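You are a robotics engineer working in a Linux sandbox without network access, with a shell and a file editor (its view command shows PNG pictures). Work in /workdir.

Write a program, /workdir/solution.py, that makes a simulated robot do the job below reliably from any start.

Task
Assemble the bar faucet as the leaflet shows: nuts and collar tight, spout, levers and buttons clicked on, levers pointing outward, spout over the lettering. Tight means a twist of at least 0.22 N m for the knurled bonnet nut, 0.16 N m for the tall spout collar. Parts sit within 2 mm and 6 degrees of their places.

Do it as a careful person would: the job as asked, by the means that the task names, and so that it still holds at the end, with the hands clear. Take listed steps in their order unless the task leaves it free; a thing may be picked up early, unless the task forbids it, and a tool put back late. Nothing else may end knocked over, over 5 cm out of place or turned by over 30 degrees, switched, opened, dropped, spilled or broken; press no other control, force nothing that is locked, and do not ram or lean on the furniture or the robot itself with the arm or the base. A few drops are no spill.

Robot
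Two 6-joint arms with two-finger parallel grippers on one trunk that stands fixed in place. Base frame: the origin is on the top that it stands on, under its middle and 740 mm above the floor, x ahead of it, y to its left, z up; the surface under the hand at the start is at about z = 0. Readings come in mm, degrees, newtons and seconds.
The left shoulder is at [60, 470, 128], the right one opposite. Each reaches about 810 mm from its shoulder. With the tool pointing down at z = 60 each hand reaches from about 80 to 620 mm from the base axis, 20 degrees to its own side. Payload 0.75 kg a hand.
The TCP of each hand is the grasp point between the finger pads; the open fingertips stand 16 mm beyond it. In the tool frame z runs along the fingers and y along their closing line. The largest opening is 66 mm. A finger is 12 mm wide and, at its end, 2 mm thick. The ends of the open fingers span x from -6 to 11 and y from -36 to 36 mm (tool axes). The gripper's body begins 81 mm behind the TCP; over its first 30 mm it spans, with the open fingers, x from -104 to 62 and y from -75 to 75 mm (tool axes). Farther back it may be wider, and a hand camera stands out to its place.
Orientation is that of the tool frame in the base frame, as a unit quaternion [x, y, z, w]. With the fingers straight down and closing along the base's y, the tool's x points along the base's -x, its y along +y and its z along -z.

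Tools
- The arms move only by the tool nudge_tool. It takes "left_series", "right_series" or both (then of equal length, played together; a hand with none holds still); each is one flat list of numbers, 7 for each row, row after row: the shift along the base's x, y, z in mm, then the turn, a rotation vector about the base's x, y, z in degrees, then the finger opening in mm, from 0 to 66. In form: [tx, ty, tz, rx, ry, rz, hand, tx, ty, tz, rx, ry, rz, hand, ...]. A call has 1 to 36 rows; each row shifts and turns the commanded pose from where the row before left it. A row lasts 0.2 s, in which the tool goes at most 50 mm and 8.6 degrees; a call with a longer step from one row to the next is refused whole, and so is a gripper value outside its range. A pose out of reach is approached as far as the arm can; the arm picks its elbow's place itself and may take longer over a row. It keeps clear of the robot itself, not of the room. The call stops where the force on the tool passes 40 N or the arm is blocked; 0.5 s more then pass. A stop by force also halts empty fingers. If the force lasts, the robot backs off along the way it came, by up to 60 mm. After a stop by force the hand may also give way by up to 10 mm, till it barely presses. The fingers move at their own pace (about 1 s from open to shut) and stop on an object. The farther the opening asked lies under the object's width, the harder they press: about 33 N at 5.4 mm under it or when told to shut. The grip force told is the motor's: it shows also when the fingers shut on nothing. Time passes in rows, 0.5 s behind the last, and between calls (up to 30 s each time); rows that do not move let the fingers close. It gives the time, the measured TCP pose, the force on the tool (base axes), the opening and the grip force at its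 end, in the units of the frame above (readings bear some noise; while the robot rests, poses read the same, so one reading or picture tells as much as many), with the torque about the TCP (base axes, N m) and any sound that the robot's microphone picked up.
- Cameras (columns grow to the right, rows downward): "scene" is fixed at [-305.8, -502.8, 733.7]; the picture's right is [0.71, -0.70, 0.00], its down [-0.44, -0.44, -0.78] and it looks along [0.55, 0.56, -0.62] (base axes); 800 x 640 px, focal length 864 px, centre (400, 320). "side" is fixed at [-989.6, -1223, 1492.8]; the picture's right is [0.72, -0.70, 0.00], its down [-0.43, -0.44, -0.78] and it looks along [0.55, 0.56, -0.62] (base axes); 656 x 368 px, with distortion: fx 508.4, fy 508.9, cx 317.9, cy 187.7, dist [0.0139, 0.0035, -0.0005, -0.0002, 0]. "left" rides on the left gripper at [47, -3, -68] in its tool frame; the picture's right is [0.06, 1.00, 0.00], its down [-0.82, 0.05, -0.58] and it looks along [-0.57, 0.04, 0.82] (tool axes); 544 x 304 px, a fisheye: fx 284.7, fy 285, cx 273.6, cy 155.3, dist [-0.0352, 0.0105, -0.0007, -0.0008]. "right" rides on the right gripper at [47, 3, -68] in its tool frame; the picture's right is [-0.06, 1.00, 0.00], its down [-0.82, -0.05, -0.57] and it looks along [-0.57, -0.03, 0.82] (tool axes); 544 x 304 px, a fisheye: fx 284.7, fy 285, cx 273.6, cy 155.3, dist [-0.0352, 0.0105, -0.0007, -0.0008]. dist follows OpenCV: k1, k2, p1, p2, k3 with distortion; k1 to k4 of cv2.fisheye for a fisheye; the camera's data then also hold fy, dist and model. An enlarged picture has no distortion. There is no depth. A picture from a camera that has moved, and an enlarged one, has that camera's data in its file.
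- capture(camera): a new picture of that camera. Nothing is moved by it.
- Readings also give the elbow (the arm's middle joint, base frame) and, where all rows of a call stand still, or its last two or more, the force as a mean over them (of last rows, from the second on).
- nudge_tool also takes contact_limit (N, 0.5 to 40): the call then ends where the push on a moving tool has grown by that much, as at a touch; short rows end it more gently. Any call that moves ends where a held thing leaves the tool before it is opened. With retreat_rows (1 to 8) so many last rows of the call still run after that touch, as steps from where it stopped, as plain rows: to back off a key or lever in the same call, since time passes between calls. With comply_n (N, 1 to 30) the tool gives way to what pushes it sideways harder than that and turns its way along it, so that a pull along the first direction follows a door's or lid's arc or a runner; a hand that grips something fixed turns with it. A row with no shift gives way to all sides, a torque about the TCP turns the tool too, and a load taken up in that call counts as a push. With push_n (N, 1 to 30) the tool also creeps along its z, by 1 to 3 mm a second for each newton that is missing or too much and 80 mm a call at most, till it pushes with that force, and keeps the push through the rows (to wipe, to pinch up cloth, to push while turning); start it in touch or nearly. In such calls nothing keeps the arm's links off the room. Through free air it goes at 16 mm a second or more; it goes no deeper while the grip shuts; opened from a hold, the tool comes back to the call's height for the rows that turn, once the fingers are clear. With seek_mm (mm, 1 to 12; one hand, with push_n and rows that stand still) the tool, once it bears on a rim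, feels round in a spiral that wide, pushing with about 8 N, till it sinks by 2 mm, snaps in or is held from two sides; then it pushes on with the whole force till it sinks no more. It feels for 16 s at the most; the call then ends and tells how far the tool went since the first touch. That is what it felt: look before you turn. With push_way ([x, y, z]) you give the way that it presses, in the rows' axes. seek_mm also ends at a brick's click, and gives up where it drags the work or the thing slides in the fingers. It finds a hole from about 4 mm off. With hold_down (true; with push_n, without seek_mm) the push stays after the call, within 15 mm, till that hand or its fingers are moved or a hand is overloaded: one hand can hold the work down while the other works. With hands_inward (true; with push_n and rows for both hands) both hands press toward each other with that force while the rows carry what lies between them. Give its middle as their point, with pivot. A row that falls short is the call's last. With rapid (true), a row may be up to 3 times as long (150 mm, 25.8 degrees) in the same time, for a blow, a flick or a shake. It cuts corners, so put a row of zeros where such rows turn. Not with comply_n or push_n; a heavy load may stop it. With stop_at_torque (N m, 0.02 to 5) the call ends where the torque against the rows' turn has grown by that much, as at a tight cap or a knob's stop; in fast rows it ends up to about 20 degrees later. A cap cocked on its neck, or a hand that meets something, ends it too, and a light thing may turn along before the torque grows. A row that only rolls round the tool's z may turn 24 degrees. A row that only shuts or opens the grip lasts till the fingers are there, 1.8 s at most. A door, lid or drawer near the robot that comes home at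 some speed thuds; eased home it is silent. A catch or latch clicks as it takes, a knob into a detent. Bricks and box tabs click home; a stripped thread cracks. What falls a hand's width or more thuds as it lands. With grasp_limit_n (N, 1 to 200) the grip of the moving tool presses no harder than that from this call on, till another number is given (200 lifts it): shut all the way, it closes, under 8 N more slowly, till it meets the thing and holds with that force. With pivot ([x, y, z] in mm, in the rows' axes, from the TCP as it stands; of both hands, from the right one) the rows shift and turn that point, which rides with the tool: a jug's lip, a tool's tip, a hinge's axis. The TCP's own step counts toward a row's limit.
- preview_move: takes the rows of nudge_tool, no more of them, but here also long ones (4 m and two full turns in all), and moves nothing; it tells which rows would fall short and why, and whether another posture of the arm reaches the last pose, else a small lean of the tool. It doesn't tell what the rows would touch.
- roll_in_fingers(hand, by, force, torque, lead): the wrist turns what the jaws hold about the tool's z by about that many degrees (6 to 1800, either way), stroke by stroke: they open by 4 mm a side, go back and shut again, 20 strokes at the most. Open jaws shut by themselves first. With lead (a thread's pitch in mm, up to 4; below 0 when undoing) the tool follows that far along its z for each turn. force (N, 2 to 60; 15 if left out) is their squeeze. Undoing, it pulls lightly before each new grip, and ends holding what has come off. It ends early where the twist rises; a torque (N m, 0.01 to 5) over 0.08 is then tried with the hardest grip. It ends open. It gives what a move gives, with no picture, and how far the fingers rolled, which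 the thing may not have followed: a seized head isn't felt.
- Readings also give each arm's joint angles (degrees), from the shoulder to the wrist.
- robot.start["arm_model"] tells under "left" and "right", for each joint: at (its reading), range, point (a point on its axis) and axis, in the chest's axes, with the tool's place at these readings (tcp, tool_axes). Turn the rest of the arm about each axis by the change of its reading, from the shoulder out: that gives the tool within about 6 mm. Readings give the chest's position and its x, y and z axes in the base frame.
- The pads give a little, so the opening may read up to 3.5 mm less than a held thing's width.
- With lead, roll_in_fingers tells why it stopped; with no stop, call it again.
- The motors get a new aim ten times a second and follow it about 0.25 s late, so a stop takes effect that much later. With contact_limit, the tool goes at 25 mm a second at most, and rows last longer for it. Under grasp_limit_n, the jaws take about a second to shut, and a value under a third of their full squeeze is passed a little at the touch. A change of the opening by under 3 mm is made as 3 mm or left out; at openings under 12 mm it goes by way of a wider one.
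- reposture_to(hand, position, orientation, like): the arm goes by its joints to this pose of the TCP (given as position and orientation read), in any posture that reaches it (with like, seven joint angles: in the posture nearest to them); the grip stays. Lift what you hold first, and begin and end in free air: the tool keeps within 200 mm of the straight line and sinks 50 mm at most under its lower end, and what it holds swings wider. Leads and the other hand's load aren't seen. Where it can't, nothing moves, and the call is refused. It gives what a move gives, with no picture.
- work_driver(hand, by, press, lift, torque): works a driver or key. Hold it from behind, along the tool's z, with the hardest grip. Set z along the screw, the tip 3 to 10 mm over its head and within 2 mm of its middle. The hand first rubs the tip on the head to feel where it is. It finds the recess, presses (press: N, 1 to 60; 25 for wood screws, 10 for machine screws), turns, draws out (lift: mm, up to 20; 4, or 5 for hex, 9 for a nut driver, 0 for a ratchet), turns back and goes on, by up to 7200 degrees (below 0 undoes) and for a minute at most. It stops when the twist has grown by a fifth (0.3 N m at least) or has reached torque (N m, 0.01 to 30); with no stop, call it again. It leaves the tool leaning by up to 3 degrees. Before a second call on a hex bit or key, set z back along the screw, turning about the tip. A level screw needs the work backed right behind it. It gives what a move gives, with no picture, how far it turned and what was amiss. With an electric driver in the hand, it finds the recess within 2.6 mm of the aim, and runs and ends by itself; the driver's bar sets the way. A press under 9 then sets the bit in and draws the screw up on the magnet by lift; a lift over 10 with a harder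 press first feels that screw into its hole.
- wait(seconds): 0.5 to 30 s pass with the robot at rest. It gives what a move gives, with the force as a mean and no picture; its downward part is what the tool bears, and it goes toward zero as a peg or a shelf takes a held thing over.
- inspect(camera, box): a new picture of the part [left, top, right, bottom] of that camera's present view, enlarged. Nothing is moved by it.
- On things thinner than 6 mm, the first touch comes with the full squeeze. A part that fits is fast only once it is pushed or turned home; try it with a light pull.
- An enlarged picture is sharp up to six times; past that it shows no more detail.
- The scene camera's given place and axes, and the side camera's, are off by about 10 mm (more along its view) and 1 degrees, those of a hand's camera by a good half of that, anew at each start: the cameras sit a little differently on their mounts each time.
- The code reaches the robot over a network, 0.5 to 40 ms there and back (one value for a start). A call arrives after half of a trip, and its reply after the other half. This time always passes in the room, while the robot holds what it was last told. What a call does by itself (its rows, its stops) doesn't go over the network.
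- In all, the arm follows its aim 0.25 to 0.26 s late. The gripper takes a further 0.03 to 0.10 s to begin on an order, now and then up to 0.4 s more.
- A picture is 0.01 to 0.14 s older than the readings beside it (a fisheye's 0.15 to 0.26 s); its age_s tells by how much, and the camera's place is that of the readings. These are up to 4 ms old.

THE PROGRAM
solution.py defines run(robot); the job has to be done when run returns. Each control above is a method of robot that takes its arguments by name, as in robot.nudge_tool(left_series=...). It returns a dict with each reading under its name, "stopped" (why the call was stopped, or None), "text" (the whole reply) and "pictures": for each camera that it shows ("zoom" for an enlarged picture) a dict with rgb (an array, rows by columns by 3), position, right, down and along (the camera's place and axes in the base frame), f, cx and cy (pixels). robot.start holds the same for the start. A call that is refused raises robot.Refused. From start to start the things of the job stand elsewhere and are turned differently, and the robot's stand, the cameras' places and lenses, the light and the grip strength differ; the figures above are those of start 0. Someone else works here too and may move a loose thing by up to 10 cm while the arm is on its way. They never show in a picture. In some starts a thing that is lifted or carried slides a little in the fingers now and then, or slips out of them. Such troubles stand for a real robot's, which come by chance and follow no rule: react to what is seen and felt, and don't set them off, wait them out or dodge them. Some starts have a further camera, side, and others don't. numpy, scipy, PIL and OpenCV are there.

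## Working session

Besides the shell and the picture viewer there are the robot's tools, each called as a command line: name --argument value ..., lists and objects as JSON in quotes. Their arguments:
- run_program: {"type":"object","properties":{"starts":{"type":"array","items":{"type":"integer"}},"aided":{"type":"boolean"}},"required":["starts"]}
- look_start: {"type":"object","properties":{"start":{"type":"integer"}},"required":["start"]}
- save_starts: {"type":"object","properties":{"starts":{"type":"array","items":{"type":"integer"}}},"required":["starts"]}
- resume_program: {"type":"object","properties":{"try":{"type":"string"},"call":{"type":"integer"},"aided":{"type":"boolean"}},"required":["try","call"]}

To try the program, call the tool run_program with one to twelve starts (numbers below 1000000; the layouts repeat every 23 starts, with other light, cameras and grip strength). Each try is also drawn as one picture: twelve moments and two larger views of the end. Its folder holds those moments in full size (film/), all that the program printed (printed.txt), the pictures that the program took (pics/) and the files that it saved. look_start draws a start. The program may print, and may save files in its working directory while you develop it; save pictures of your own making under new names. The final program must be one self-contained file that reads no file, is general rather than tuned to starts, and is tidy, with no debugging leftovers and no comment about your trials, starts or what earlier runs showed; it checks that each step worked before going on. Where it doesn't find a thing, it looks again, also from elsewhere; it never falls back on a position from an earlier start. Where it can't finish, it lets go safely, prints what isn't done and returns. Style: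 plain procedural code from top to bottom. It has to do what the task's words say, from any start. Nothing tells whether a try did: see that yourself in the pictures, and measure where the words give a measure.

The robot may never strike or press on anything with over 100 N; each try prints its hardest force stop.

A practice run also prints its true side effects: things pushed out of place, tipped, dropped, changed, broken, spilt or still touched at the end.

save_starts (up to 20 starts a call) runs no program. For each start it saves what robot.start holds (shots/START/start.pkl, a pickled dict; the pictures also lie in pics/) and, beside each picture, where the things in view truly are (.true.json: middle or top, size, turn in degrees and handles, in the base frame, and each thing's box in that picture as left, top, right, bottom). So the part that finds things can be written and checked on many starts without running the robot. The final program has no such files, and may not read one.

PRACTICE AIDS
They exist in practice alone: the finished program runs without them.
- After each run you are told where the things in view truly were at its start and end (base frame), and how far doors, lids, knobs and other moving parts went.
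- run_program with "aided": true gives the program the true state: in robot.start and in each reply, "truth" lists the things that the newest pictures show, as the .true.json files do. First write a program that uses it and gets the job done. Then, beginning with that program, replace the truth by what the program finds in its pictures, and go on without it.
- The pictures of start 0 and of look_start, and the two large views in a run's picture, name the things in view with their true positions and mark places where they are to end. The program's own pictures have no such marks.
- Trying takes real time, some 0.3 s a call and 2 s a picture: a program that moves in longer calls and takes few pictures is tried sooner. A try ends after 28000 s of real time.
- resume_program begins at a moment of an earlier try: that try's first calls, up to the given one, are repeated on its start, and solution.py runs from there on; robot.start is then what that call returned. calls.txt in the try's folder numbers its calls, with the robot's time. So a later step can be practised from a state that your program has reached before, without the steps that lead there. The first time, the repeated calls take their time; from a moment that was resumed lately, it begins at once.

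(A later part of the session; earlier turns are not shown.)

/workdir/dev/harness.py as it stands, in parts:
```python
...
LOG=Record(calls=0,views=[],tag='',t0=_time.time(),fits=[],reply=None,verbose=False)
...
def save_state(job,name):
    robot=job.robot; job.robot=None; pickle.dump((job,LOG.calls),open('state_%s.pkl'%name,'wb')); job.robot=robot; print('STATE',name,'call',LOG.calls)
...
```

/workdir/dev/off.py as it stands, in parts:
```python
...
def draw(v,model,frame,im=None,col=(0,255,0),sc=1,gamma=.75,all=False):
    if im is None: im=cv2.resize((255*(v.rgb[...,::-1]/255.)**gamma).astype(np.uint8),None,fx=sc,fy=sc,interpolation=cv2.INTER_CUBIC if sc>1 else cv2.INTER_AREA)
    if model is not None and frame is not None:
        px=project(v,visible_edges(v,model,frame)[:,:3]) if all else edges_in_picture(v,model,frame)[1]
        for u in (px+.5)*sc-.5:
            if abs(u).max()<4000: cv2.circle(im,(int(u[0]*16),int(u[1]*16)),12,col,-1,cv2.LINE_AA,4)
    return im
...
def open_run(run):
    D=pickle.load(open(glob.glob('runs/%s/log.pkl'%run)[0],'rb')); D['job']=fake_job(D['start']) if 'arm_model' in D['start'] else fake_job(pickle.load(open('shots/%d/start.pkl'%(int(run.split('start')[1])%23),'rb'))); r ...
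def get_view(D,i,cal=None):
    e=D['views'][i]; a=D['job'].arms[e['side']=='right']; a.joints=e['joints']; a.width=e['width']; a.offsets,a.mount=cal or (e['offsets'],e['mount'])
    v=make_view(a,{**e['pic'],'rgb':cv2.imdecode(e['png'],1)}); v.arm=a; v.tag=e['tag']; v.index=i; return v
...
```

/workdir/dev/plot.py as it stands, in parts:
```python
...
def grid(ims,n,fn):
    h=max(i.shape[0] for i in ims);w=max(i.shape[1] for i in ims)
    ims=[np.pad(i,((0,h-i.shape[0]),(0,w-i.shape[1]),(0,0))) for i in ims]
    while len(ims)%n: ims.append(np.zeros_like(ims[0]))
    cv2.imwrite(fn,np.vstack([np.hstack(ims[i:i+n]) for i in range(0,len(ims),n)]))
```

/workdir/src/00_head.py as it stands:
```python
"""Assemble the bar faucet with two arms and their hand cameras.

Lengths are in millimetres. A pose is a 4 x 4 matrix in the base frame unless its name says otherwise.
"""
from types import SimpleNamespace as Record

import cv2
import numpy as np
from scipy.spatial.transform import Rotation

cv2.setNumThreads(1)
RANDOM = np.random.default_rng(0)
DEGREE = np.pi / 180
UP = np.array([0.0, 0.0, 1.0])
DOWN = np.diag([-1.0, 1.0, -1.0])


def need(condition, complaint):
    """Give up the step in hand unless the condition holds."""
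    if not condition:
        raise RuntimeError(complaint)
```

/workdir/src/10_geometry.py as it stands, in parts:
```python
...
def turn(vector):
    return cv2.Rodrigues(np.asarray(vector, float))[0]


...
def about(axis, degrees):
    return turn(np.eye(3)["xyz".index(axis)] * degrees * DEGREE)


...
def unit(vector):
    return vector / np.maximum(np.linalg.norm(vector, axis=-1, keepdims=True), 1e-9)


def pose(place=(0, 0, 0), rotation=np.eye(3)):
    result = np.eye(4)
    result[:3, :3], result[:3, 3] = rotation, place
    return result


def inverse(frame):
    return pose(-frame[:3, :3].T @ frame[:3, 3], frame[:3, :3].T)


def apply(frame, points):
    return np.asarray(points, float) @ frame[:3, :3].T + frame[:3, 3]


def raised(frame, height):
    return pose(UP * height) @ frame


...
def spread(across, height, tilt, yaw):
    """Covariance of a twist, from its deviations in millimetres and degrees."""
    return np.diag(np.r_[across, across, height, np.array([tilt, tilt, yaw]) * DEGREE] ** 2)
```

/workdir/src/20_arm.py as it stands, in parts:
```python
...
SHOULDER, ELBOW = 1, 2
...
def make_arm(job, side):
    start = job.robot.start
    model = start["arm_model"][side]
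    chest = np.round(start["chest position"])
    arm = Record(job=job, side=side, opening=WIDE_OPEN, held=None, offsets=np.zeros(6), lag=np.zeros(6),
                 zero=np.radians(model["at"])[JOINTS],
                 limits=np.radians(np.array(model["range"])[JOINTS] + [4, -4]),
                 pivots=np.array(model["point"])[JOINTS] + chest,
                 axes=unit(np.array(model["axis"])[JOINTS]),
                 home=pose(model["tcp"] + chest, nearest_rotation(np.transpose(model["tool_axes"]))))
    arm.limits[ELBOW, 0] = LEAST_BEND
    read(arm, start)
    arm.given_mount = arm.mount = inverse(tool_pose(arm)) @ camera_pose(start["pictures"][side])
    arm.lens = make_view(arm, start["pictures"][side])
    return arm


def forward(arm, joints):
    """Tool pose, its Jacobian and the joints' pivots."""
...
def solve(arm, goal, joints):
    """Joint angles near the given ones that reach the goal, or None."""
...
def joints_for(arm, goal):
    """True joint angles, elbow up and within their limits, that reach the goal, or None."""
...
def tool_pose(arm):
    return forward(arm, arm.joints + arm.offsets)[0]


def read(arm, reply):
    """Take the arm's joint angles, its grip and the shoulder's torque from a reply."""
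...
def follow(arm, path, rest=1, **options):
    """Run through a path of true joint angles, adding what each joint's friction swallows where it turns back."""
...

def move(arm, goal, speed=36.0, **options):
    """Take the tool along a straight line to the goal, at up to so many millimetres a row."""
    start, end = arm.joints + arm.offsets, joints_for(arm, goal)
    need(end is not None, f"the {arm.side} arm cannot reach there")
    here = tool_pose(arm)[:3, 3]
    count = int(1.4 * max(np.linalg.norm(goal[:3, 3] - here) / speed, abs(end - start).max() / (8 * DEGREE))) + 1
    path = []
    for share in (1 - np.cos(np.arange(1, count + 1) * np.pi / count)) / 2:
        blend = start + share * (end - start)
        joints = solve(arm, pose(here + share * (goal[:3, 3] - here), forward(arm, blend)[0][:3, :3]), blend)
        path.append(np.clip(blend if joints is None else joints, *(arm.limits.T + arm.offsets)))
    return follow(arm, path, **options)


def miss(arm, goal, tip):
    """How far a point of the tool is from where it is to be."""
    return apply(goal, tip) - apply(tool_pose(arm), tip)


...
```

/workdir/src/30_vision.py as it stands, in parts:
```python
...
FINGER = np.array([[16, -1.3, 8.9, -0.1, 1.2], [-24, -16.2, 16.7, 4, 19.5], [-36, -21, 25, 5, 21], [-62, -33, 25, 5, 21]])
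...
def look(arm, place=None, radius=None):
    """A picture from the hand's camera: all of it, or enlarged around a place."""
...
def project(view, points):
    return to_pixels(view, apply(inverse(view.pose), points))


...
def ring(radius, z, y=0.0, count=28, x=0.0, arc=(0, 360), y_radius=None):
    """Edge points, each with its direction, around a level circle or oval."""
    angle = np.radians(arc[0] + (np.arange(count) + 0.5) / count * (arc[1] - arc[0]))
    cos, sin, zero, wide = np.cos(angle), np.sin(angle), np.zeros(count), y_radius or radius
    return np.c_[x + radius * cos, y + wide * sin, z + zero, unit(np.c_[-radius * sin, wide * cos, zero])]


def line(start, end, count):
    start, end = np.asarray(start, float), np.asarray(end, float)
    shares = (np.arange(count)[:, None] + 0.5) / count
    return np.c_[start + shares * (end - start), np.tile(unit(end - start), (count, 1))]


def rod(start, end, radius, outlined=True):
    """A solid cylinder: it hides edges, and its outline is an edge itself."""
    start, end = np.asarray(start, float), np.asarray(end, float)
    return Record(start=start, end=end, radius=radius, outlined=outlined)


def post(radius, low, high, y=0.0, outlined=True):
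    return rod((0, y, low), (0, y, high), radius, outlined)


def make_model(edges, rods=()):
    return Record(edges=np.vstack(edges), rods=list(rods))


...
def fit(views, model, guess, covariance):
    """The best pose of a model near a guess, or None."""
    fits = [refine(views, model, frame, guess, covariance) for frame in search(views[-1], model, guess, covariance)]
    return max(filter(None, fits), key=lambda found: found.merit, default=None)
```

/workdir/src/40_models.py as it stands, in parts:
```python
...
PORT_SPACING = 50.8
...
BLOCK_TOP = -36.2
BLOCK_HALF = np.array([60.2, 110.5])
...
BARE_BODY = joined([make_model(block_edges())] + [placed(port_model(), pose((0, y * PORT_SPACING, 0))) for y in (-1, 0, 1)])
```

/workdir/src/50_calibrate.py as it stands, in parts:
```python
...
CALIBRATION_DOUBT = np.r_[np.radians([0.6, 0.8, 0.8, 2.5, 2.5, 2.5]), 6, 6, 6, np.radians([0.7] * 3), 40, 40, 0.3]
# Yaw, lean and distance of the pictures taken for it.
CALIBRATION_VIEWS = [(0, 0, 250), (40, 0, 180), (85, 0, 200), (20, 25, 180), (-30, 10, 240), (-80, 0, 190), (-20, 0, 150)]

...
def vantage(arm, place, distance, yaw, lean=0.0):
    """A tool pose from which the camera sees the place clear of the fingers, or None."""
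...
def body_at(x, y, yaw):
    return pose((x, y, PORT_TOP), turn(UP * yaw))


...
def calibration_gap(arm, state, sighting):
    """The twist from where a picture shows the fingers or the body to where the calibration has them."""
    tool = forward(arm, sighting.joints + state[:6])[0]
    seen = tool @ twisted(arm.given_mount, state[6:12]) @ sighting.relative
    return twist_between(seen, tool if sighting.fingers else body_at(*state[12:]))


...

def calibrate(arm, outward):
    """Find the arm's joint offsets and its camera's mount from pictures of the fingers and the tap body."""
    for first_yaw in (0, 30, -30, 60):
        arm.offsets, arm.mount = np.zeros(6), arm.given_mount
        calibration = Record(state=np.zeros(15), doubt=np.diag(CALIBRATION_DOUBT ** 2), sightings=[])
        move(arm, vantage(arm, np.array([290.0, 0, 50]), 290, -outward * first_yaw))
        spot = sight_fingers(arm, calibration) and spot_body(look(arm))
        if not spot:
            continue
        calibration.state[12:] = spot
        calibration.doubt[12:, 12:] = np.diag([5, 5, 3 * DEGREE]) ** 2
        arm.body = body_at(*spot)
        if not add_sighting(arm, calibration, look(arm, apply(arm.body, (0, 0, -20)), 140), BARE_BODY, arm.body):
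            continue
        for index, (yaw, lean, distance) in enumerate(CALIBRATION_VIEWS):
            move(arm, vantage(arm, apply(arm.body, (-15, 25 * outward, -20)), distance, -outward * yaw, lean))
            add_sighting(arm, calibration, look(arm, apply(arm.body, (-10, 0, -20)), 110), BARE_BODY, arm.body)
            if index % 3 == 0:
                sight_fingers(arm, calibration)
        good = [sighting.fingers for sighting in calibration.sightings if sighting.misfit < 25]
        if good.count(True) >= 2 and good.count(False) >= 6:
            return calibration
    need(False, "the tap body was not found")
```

```bash
cd /workdir; python - <<'E'
p='src/50_calibrate.py'; s=open(p).read()
s=s.replace("CALIBRATION_VIEWS = [(0, 0, 250), (40, 0, 180), (85, 0, 200), (20, 25, 180), (-30, 10, 240), (-80, 0, 190), (-20, 0, 150)]",
"CALIBRATION_VIEWS = [(0, 0, 250), (40, 0, 180), (85, 0, 200), (60, 20, 360), (20, 25, 180), (-30, 10, 240), (-80, 0, 190),\n                     (-20, 0, 150)]")
open(p,'w').write(s)
p='src/20_arm.py'; s=open(p).read()
old=s[s.index("def move(arm"):s.index("def miss(arm")]
new='''def straight_path(arm, start, end, speed=36.0):
    """Joint angles that take the tool along a straight line, at up to so many millimetres a row."""
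    here, there = (forward(arm, joints)[0][:3, 3] for joints in (start, end))
    count = int(1.4 * max(np.linalg.norm(there - here) / speed, abs(end - start).max() / (8 * DEGREE))) + 1
    path = []
    for share in (1 - np.cos(np.arange(1, count + 1) * np.pi / count)) / 2:
        blend = start + share * (end - start)
        joints = solve(arm, pose(here + share * (there - here), forward(arm, blend)[0][:3, :3]), blend)
        path.append(np.clip(blend if joints is None else joints, *(arm.limits.T + arm.offsets)))
    return path


def move(arm, goal, speed=36.0, **options):
    end = joints_for(arm, goal)
    need(end is not None, f"the {arm.side} arm cannot reach there")
    return follow(arm, straight_path(arm, arm.joints + arm.offsets, end, speed), **options)


'''
s=s.replace(old,new)
s=s.replace('arm = Record(job=job, side=side,','arm = Record(job=job, side=side, outward=1 if side == "left" else -1,')
open(p,'w').write(s)
p='src/50_calibrate.py'; s=open(p).read()
s=s.replace("def calibrate(arm, outward):","def calibrate(arm):").replace("-outward *","-arm.outward *").replace("25 * outward","25 * arm.outward")
open(p,'w').write(s)
p='src/00_head.py'; s=open(p).read()
s=s.replace("from scipy.spatial.transform","from scipy.spatial import cKDTree\nfrom scipy.spatial.transform")
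open(p,'w').write(s)
E
cat > src/45_parts.py <<'E'

def turned_model(rings, posts, rods=()):
    """A round part about z, from its rings (radius, z) and its solid lengths (radius, low, high)."""
    return make_model([ring(radius, z, count=int(12 + 1.3 * radius)) for radius, z in rings],
                      [post(*length) for length in posts] + list(rods))


def cover_model():
    edges = [ring(14.25, 8, y * PORT_SPACING) for y in (-1, 0, 1)]
    for radius, z in ((24, 8), (25, -8)):
        edges += [ring(radius, z, 55 * side, 20, arc=(0, 180 * side)) for side in (-1, 1)]
        edges += [line((radius * side, -55, z), (radius * side, 55, z), 24) for side in (-1, 1)]
    return make_model(edges, [post(24.5, -8, 7.9, y, False) for y in np.linspace(-55, 55, 12)])


def spout_model():
    """Origin on the stem's axis under the flange; the outlet lies toward -x."""
    angles = np.linspace(0, np.pi, 11)
    bend = [(0, 0, 6)] + [(42 * (np.cos(angle) - 1), 0, 87 + 42 * np.sin(angle)) for angle in angles] + [(-84, 0, 65)]
    return make_model([ring(11, 0), ring(11, 5)], [rod(start, end, 8) for start, end in zip(bend, bend[1:])])


MODELS = {
    "cover": cover_model(),
    "seal": turned_model([(3, 5.25), (9, 4.5), (9, -4.5)], [(9, -4.5, 4.5)]),
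    "cartridge": turned_model([(3.6, 23), (6, 7), (6, -6), (12.3, -6), (12.3, -8), (8.9, -23)],
                              [(4, 7, 22.5), (6, -6, 7), (12.3, -8, -6), (8.9, -23, -8)]),
    "nut": turned_model([(7, 16), (17, 16), (17.5, -15)], [(17.5, -15, 15.8)]),
    "collar": turned_model([(8.5, 22), (15, 22), (17.5, 19), (17.5, -2), (17.5, -22), (13.5, -22)], [(17.5, -22, 19)]),
    "lever": turned_model([(8.8, 14), (13.5, 14), (14, 9), (14, 2), (14, -14)], [(14, -14, 13.8)], [rod((13, 0, 5), (63, 0, 5), 5)]),
    "button": turned_model([(7.6, 5.5), (8, -5)], [(8, -5, 5.2)]),
    "spout": spout_model(),
}
E
cat > src/60_plan.py <<'E'

# ---------------------------------------------------------------- keeping clear of things

SIDE_LIMIT = 585.0
# Balls that hold the gripper's body and the wrist, in tool axes: x, y, z, radius.
HAND_BALLS = np.array([(-10, y, -92, 26) for y in np.linspace(-56, 56, 7)]
                      + [(51, 0, -76, 18), (30, 0, -95, 20), (-50, 0, -110, 26), (-78, 0, -112, 28), (-100, 0, -116, 28),
                         (0, 0, -130, 40), (0, 0, -165, 40), (0, 0, -200, 42)])


def surface(model, frame):
    """Points all over a model."""
    points = [model.edges[:, :3]]
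    for solid in model.rods:
        span = solid.end - solid.start
        across = np.linalg.svd(span[None])[2][1:]
        rim = ring(solid.radius, 0, count=int(6 + solid.radius))[:, :2] @ across
        points += [centre + rim for centre in np.linspace(solid.start, solid.end, int(np.linalg.norm(span) / 6) + 2)]
    return apply(frame, np.vstack(points))


def hand_balls(arm, opening):
    """Balls that hold the fingers, the hand and its load, in tool axes."""
    sections = np.vstack([np.linspace(first, second, count, endpoint=False)
                          for first, second, count in zip(FINGER, FINGER[1:], (7, 2, 3))])
    fingers = [(x, side * (opening / 2 + y), z, 0) for z, low, high, inner, outer in sections
               for x in np.linspace(low, high, 3) for y in (inner, outer) for side in (-1, 1)]
    load = surface(MODELS[arm.held.kind], arm.held.in_hand)[::4] if arm.held else np.zeros((0, 3))
    return np.vstack([fingers, HAND_BALLS, np.c_[load, np.zeros(len(load))]])


def arm_balls(arm, joints, hand):
    """The hand's balls and those of the arm's links, in the base frame."""
    tool, jacobian, pivots = forward(arm, joints)
    upper = pivots[ELBOW] - pivots[SHOULDER]
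    corner = pivots[SHOULDER] + 0.98 * turn(jacobian[3:, SHOULDER] * -11.3 * DEGREE) @ upper
    links = np.vstack([np.linspace(pivots[ELBOW], pivots[4], 8), np.linspace(corner, corner - upper / 2, 4)])
    return np.vstack([np.c_[apply(tool, hand[:, :3]), hand[:, 3]], np.c_[links, np.full(len(links), 30)]])


def floor_at(job, points):
    """Height of the table, or of the board or block on it, under each point."""
    height = np.zeros(len(points))
    for slab in job.slabs:
        inside = (abs(apply(inverse(slab.pose), points)[:, :2]) < slab.half).all(1)
        height = np.maximum(height, inside * slab.pose[2, 3])
    return height


def obstacles(job, leave_out=()):
    things = [part for part in job.parts if part.pose is not None and not any(part is other for other in leave_out)]
    return cKDTree(np.vstack(job.fixtures + [surface(MODELS[part.kind], part.pose) for part in things]))


def clearance(job, tree, balls):
    """The least room between the balls and the things, and their least height over the floor."""
    room = tree.query(balls[:, :3], distance_upper_bound=100)[0] - balls[:, 3]
    room = np.minimum(room, SIDE_LIMIT - abs(balls[:, 1]) - balls[:, 3])
    return min(room.min(), 50), (balls[:, 2] - balls[:, 3] - floor_at(job, balls[:, :3])).min()


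def room_at(arm, tree, goal, hand):
    """The clearance of the arm at a tool pose; negative where it cannot go."""
    joints = joints_for(arm, goal)
    return (-100, -100) if joints is None else clearance(arm.job, tree, arm_balls(arm, joints, hand))


def lifted(arm, joints, height):
    """Joint angles that hold the tool at this height over where it is, leaning outward if need be."""
    tool = forward(arm, joints)[0]
    outward = unit((tool[:3, 3] - arm.pivots[0]) * [1, 1, 0])
    for lean in range(0, 60, 6):
        rotation = turn(np.cross(outward, UP) * lean * DEGREE) @ tool[:3, :3]
        result = joints_for(arm, pose((*tool[:2, 3], max(height, tool[2, 3])), rotation))
        if result is not None:
            return result
    return joints


def travel(arm, goal):
    """Go to a tool pose, rising over whatever is in the way."""
    start, end = arm.joints + arm.offsets, joints_for(arm, goal)
    need(end is not None, f"the {arm.side} arm cannot reach there")
    tree, hand = obstacles(arm.job), hand_balls(arm, arm.opening)

    def room(joints):
        return min(clearance(arm.job, tree, arm_balls(arm, joints, hand)))

    enough, choices = min(25, room(start) - 2, room(end) - 2), []
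    for height in (0, 130, 170, 210, 250, 290):
        stops = [start, lifted(arm, start, height), lifted(arm, end, height), end]
        legs = [straight_path(arm, first, second) if abs(first - second).max() > 0.01 else []
                for first, second in zip(stops, stops[1:])]
        spare = min([room(joints) - enough for joints in legs[0] + legs[2]] + [room(joints) - 22 for joints in legs[1]] + [0])
        choices.append((spare, -height, sum(legs, []) or [end]))
        if spare >= 0:
            break
    return follow(arm, max(choices, key=lambda choice: choice[:2])[2])


def viewpoint(arm, place, distance, yaw=None):
    """A vantage with room around it, as near as can be to the given yaw or else to the hand's present one."""
    tree, hand = obstacles(arm.job), hand_balls(arm, arm.opening)
    if yaw is None:
        yaw = np.degrees(np.arctan2(*-tool_pose(arm)[1::-1, 0]))
    choices = []
    for farther, lean in ((0, 0), (0, -20), (40, 0), (40, -20), (90, 0), (150, 0)):
        for change in sorted(range(-180, 180, 30), key=abs):
            goal = vantage(arm, place, distance + farther, yaw + change, lean)
            room = -100 if goal is None else min(room_at(arm, tree, goal, hand))
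            if room > 22:
                return goal
            choices.append((room, len(choices), goal))
    need(max(choices)[0] > 8, f"the {arm.side} arm has no room to look there")
    return max(choices)[2]
E
cat >> dev/harness.py <<'E'
NAMES={'cover':'cover','seal':'seal','cartridge':'cartridge','nut':'nut','collar':'collar','lever':'lever','button':'button','gooseneck':'spout'}
def true_things(start):
    import json,glob
    seen={}
    for f in glob.glob('/workdir/shots/%d/pics/*.true.json'%(start%23)):
        for t in json.load(open(f))['things']: seen[t['name'],tuple(t['centre'])]=t
    return list(seen.values())
def this_start(): return int(os.getcwd().split('start')[-1])
def world_from_truth(job,things):
    job.parts=[]; job.slabs=[]
    y,z=np.meshgrid(np.arange(-210,211,10.),np.arange(0,300,10.)); job.fixtures=[np.c_[(485+z*.42).ravel(),y.ravel(),z.ravel()]]
    job.fixtures.append(surface(make_model([ring(55,60)],[post(55,0,120)]),pose()))
    for t in things:
        n=t['name']; c=np.array(t['centre']); R=about('z',t['yaw'])
        if 'board' in n: job.slabs.append(Record(pose=pose((c[0],c[1],10),R),half=np.array([110,125.]))); continue
        if 'body' in n:
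            B=body_at(c[0],c[1],(t['yaw']+90)*DEGREE); job.slabs.append(Record(pose=raised(B,BLOCK_TOP),half=BLOCK_HALF)); job.fixtures.append(surface(BARE_BODY,B)); continue
        kind=[k for w,k in NAMES.items() if w in n and not (w=='collar' and 0)][0]; P=pose(c,R)
        if kind=='cover': P=pose(c,about('z',t['yaw']+90))
        if kind=='lever': P=pose(c,R)
        if kind=='collar': P=pose(c,R@about('y',90))
        if kind=='spout': P=pose((c[0]+40,c[1],54),about('z',t['yaw']+90)); job.slabs.append(Record(pose=pose((c[0]+40,c[1],54)),half=np.array([25,25.])))
        job.parts.append(Record(kind=kind,pose=P,truth=t,name=n))
E
cat > dev/x2.py <<'E'
def park(a): travel(a,pose((260,260*a.outward,260),DOWN))
def experiment(robot):
    job=Record(robot=robot,start=robot.start); job.arms=[make_arm(job,s) for s in('left','right')]; L,R=job.arms
    world_from_truth(job,true_things(this_start()))
    park(R)
    for a in job.arms:
        LOG.tag='cal'; c=calibrate(a)
        print(a.side,np.degrees(c.state[:6]),c.state[12:14],[int(s.misfit) for s in c.sightings])
        park(a)
    save_state(job,'cal'); LOG.extra=job.parts
    for a in job.arms:
        for i,p in enumerate(job.parts):
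            c=p.pose[:3,3]
            if c[1]*a.outward<0: continue
            LOG.tag='%s%d'%(p.kind,i); big={'spout':110,'cover':100,'lever':65}.get(p.kind,42)
            if p.kind=='spout': c=c+[-40,0,60]
            for yaw,d in((-a.outward*50,170),(a.outward*40,125)):
                try: travel(a,viewpoint(a,c,d+(100 if p.kind=='spout' else 0),yaw)); look(a,c,big)
                except RuntimeError as e: print(LOG.tag,e)
        park(a)
E
./mk dev/x2.py; python - <<'E'
import json,glob
for s in range(12):
    seen={}
    for f in glob.glob('/workdir/shots/%d/pics/*.true.json'%s):
        for t in json.load(open(f))['things']: seen[t['name'],tuple(t['centre'])]=t
    print(s,len(seen),end='; ')
E
```

```text
0 16; 1 16; 2 16; 3 16; 4 16; 5 16; 6 16; 7 16; 8 16; 9 16; 10 16; 11 16; 
```

run_program --starts '[0,1]'

```text
start 0: the program ran to its end; ended at 195 s after 108 calls; force stops 0; side effects: none; picture: runs/017_start0/film.png
truly, at the start (base frame, mm): brass tap body middle [248.0, 7.0, 36.0], turned -88.0 degrees; chrome deck cover middle [385.0, 316.0, 18.0], turned 154.0 degrees; seat seal middle [196.0, 168.0, 15.0], turned 162.0 degrees; seat seal middle [324.0, 412.0, 5.0], turned 70.0 degrees; seat seal middle [429.0, 202.0, 5.0], turned 35.0 degrees; valve cartridge middle [263.0, 320.0, 33.0], turned -92.0 degrees; valve cartridge middle [151.0, -26.0, 23.0], turned 173.0 degrees; knurled bonnet nut middle [394.0, 91.0, 16.0], turned -113.0 degrees; knurled bonnet nut middle [290.0, -369.0, 21.0], turned 11.0 degrees; tall spout collar middle [325.0, -207.0, 28.0], turned 54.0 degrees; red banded lever middle [260.0, -202.0, 24.0], turned -90.0 degrees; blue banded lever middle [193.0, -230.0, 24.0], turned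 -5.0 degrees; index button middle [380.0, -165.0, 16.0], turned -90.0 degrees; index button middle [380.0, -225.0, 16.0], turned -90.0 degrees; gooseneck spout middle [325.0, -310.0, 100.0], turned -90.0 degrees; spout parts board middle [285.0, -240.0, 27.0], turned -90.0 degrees
truly, at the end (base frame, mm): brass tap body middle [248.0, 7.0, 36.0], turned -88.0 degrees; chrome deck cover middle [385.0, 316.0, 18.0], turned 154.0 degrees; seat seal middle [196.0, 168.0, 15.0], turned 162.0 degrees; seat seal middle [324.0, 412.0, 5.0], turned 70.0 degrees; seat seal middle [429.0, 202.0, 5.0], turned 35.0 degrees; valve cartridge middle [263.0, 320.0, 33.0], turned -92.0 degrees; valve cartridge middle [151.0, -26.0, 23.0], turned 173.0 degrees; knurled bonnet nut middle [434.0, 53.0, 16.0], turned -108.0 degrees; knurled bonnet nut middle [290.0, -369.0, 21.0], turned 11.0 degrees; tall spout collar middle [325.0, -207.0, 28.0], turned 54.0 degrees; red banded lever middle [260.0, -202.0, 24.0], turned -90.0 degrees; blue banded lever middle [193.0, -230.0, 24.0], turned -5.0 degrees; index button middle [380.0, -165.0, 16.0], turned -90.0 degrees; index button middle [380.0, -225.0, 16.0], turned -90.0 degrees; gooseneck spout middle [325.0, -310.0, 100.0], turned -90.0 degrees; spout parts board middle [285.0, -240.0, 27.0], turned -90.0 degrees
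left [-0.   -0.02 -0.16  1.08  0.86 -1.17] [243.18   4.55] [2, 4, 2, 2, 4, 18, 17, 1, 6, 2, 4, 1, 3]
right [ 0.   -0.41 -0.29  4.6  -2.57  0.8 ] [246.53  17.03] [0, 8, 17, 0, 1, 13, 12, 0, 29, 3, 4, 0, 2]
STATE cal call 49
calls 108 real 155 cpu 8

start 1: the program ran to its end; ended at 201 s after 109 calls; force stops 0; side effects: none; picture: runs/017_start1/film.png
truly, at the start (base frame, mm): brass tap body middle [330.0, -1.0, 36.0], turned -88.0 degrees; chrome deck cover middle [370.0, 246.0, 18.0], turned 180.0 degrees; seat seal middle [206.0, 30.0, 5.0], turned 147.0 degrees; seat seal middle [163.0, 113.0, 5.0], turned -106.0 degrees; seat seal middle [219.0, 141.0, 10.0], turned 35.0 degrees; valve cartridge middle [320.0, 307.0, 33.0], turned -88.0 degrees; valve cartridge middle [197.0, 231.0, 23.0], turned 9.0 degrees; knurled bonnet nut middle [172.0, -284.0, 16.0], turned 8.0 degrees; knurled bonnet nut middle [479.0, -336.0, 16.0], turned 156.0 degrees; tall spout collar middle [211.0, -47.0, 18.0], turned 13.0 degrees; red banded lever middle [310.0, -202.0, 24.0], turned -90.0 degrees; blue banded lever middle [163.0, -136.0, 14.0], turned -160.0 degrees; index button middle [430.0, -165.0, 16.0], turned -90.0 degrees; index button middle [430.0, -225.0, 16.0], turned -90.0 degrees; gooseneck spout middle [375.0, -310.0, 100.0], turned -90.0 degrees; valve parts board middle [332.0, 263.0, 5.0], turned -88.0 degrees
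truly, at the end (base frame, mm): brass tap body middle [330.0, -1.0, 36.0], turned -88.0 degrees; chrome deck cover middle [370.0, 246.0, 18.0], turned 180.0 degrees; seat seal middle [206.0, 30.0, 5.0], turned 147.0 degrees; seat seal middle [163.0, 113.0, 5.0], turned -106.0 degrees; seat seal middle [219.0, 141.0, 10.0], turned 35.0 degrees; valve cartridge middle [320.0, 307.0, 33.0], turned -88.0 degrees; valve cartridge middle [197.0, 231.0, 23.0], turned 9.0 degrees; knurled bonnet nut middle [172.0, -284.0, 16.0], turned 8.0 degrees; knurled bonnet nut middle [479.0, -336.0, 16.0], turned 156.0 degrees; tall spout collar middle [211.0, -47.0, 18.0], turned 13.0 degrees; red banded lever middle [310.0, -202.0, 24.0], turned -90.0 degrees; blue banded lever middle [163.0, -136.0, 14.0], turned -160.0 degrees; index button middle [430.0, -165.0, 16.0], turned -90.0 degrees; index button middle [430.0, -225.0, 16.0], turned -90.0 degrees; gooseneck spout middle [375.0, -310.0, 100.0], turned -90.0 degrees; spout parts board middle [335.0, -240.0, 27.0], turned -90.0 degrees
left [-0.    0.05 -0.18 -0.26 -1.79 -0.01] [338.05  -0.94] [1, 1, 3, 0, 3, 4, 22, 0, 29, 1, 1, 0, 4]
right [ 0.   -0.24  0.13  2.15  0.48 -1.44] [322.27   4.42] [0, 1, 3, 0, 2, 9, 10, 0, 8, 4, 0, 0, 3]
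STATE cal call 49
calls 109 real 158 cpu 8
```

```bash
cd /workdir; cat > dev/c3.py <<'E'
exec(open('dev/off.py').read())
D=open_run(sys.argv[1]); kinds=sys.argv[2].split(','); ims=[]
for i,p in enumerate(D['extra']):
    if p.kind not in kinds: continue
    V=[get_view(D,k) for k,e in enumerate(D['views']) if e['tag']=='%s%d'%(p.kind,i)]
    if not V: continue
    tilt=p.truth['tilt']; m=MODELS[p.kind]; t=time.time()
    f=fit(V[:1],m,p.pose,spread(8,3,1 if tilt in(0,90) else tilt*.8,5))
    if f: f=fit(V,m,f.pose,spread(2,3,1.5,2)) or f
    print(p.name,tilt,f and (round(f.score,2),f.count,f.pose[:3,3]-p.pose[:3,3],f.pose[:3,2]),round(time.time()-t,2))
    for v in V:
        im=draw(v,m,f and f.pose)
        if f and p.kind not in('cover','spout'):
            u=project(v,f.pose[:3,3]); h=int(v.focal[0]*{'lever':58}.get(p.kind,30 if p.kind in('nut','collar','cartridge') else 18)/np.linalg.norm(f.pose[:3,3]-v.pose[:3,3])); im=cv2.getRectSubPix(im,(2*h,2*h),tuple(map(float,u)))
        ims.append(cv2.resize(im,(300,300),interpolation=cv2.INTER_AREA if im.shape[0]>300 else cv2.INTER_CUBIC))
grid(ims,6,'m0.png')
E
python dev/c3.py 017_start0 cover,seal,cartridge,nut,collar,lever,button,spout
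```

```text
chrome deck cover 0 (np.float64(0.37), 341, array([-1.57, -3.12,  0.69]), array([-0.  ,  0.01,  1.  ])) 0.2
seat seal 0 (np.float64(0.48), 102, array([-4.79, -3.29,  0.19]), array([-0., -0.,  1.])) 0.15
seat seal 0 (np.float64(0.63), 102, array([-2.65, -2.51, -0.74]), array([ 0.  , -0.01,  1.  ])) 0.14
seat seal 0 (np.float64(0.46), 103, array([-4.58, -3.28, -0.29]), array([-0.01, -0.01,  1.  ])) 0.14
valve cartridge 0 (np.float64(0.37), 169, array([-3.56, -3.69,  1.38]), array([-0.01, -0.01,  1.  ])) 0.16
valve cartridge 0 (np.float64(0.37), 175, array([-1.2 ,  7.36,  0.23]), array([-0.02,  0.01,  1.  ])) 0.17
knurled bonnet nut 0 (np.float64(0.37), 158, array([-4.74, -3.01, -2.73]), array([ 0.01, -0.01,  1.  ])) 0.16
knurled bonnet nut 19 (np.float64(0.68), 150, array([ 7.57, 11.14, -0.18]), array([ 0.01, -0.32,  0.95])) 0.16
tall spout collar 90 (np.float64(0.4), 275, array([ 5.64, 13.61,  1.11]), array([ 0.66,  0.75, -0.01])) 0.21
red banded lever 0 (np.float64(0.45), 256, array([  3.75, -15.32,   1.47]), array([-0.01,  0.  ,  1.  ])) 0.18
blue banded lever 0 (np.float64(0.31), 250, array([-20.68,   9.78,   0.47]), array([-0.01,  0.01,  1.  ])) 0.18
index button 0 (np.float64(0.44), 69, array([ 2.28, 12.25,  3.45]), array([-0.03,  0.01,  1.  ])) 0.13
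index button 0 (np.float64(0.57), 68, array([ 4.55, 11.75,  2.94]), array([ 0.02, -0.06,  1.  ])) 0.13
gooseneck spout 3 (np.float64(0.38), 236, array([10.  , 12.83,  0.34]), array([-0.08, -0.01,  1.  ])) 0.19
```

View /workdir/m0.png

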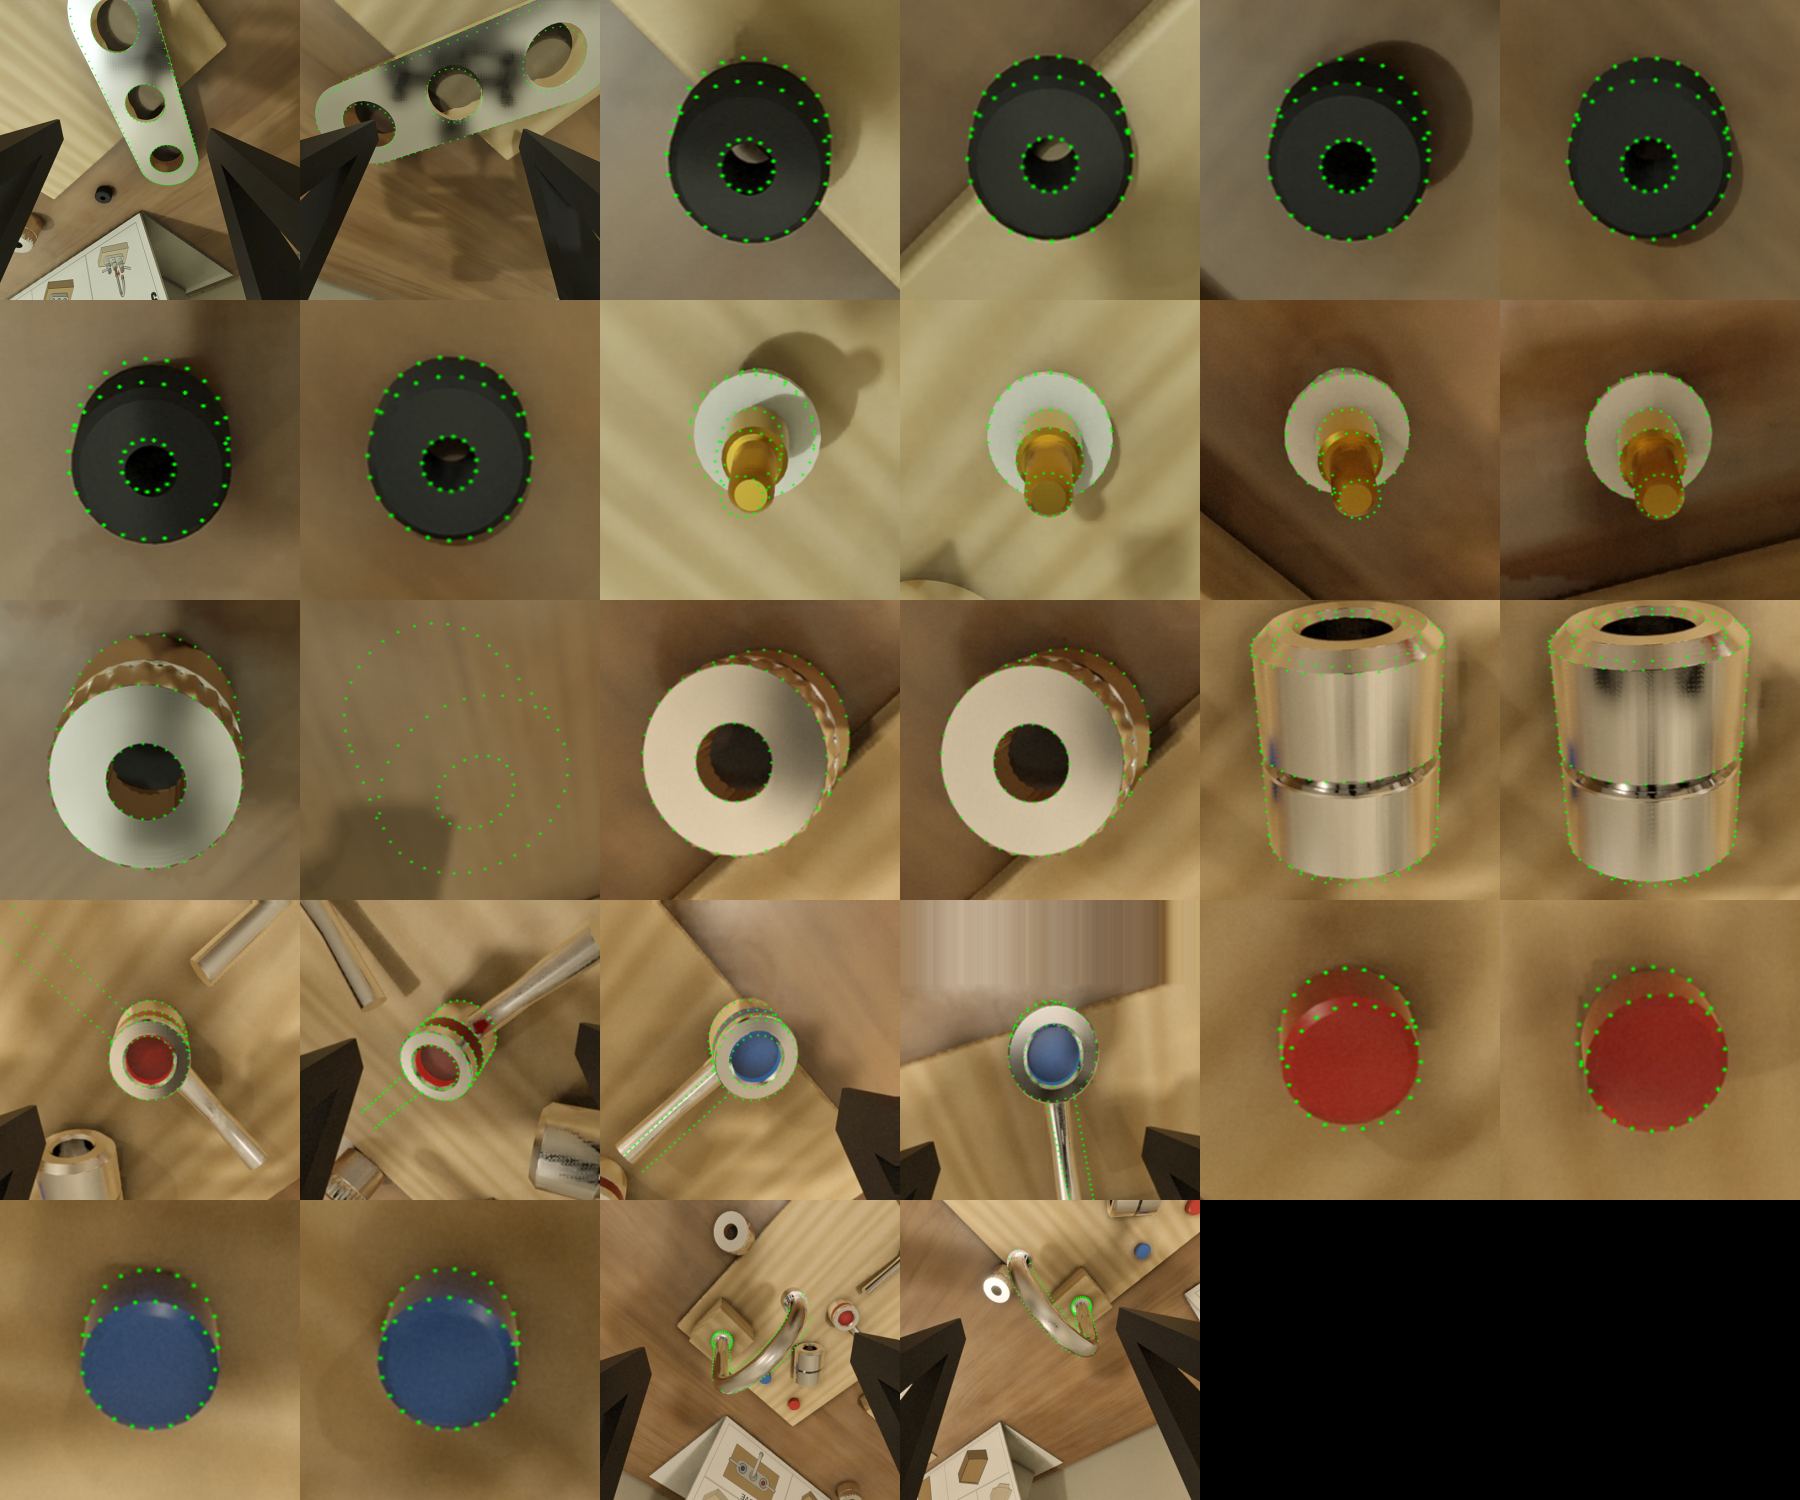

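```bash
cd /workdir; cat > dev/c4.py <<'E'
exec(open('dev/off.py').read())
from scipy.optimize import least_squares
for k in range(4):
    D=open_run('016_start%d'%k)
    for a in D['job'].arms:
        c=D['extra'][a.side]
        def res(x):
            R=[x[:12]/CALIBRATION_DOUBT[:12],x[15:17]/20,x[17:20]/[.02,.02,.02]]
            for s in c.sightings:
                g=calibration_gap(a,x[:15],s); T=forward(a,s.joints+x[:6])[0]
                if s.fingers: g[:3]+=T[:3,:3]@[x[15],0,x[16]]; g[3:]+=T[:3,:3]@[0,x[17],0]
                R.append(np.linalg.cholesky(s.weight).T@g)
            return np.concatenate(R)
        r=least_squares(res,np.r_[c.state,np.zeros(5)],x_scale='jac',loss='soft_l1',f_scale=2); P=np.linalg.inv(r.jac.T@r.jac)
        print(k,a.side,r.x[15:17],np.degrees(r.x[17]).round(2),'+-',np.sqrt(np.diag(P))[15:17])
E
python dev/c4.py
```

```text
0 left [-0.16 -1.25] -0.0 +- [0.23 0.71]
0 right [-0.09 -0.86] 0.07 +- [0.22 0.74]
1 left [-0.24 -1.22] 0.07 +- [0.21 0.72]
1 right [-0.35 -1.17] 0.17 +- [0.22 0.78]
2 left [-0.18 -1.26] -0.09 +- [0.24 0.75]
2 right [-0.01 -1.56] 0.07 +- [0.23 0.62]
3 left [-0.63 -1.03] -0.02 +- [0.23 0.71]
3 right [-0.74 -1.83] 0.09 +- [0.23 0.64]
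```

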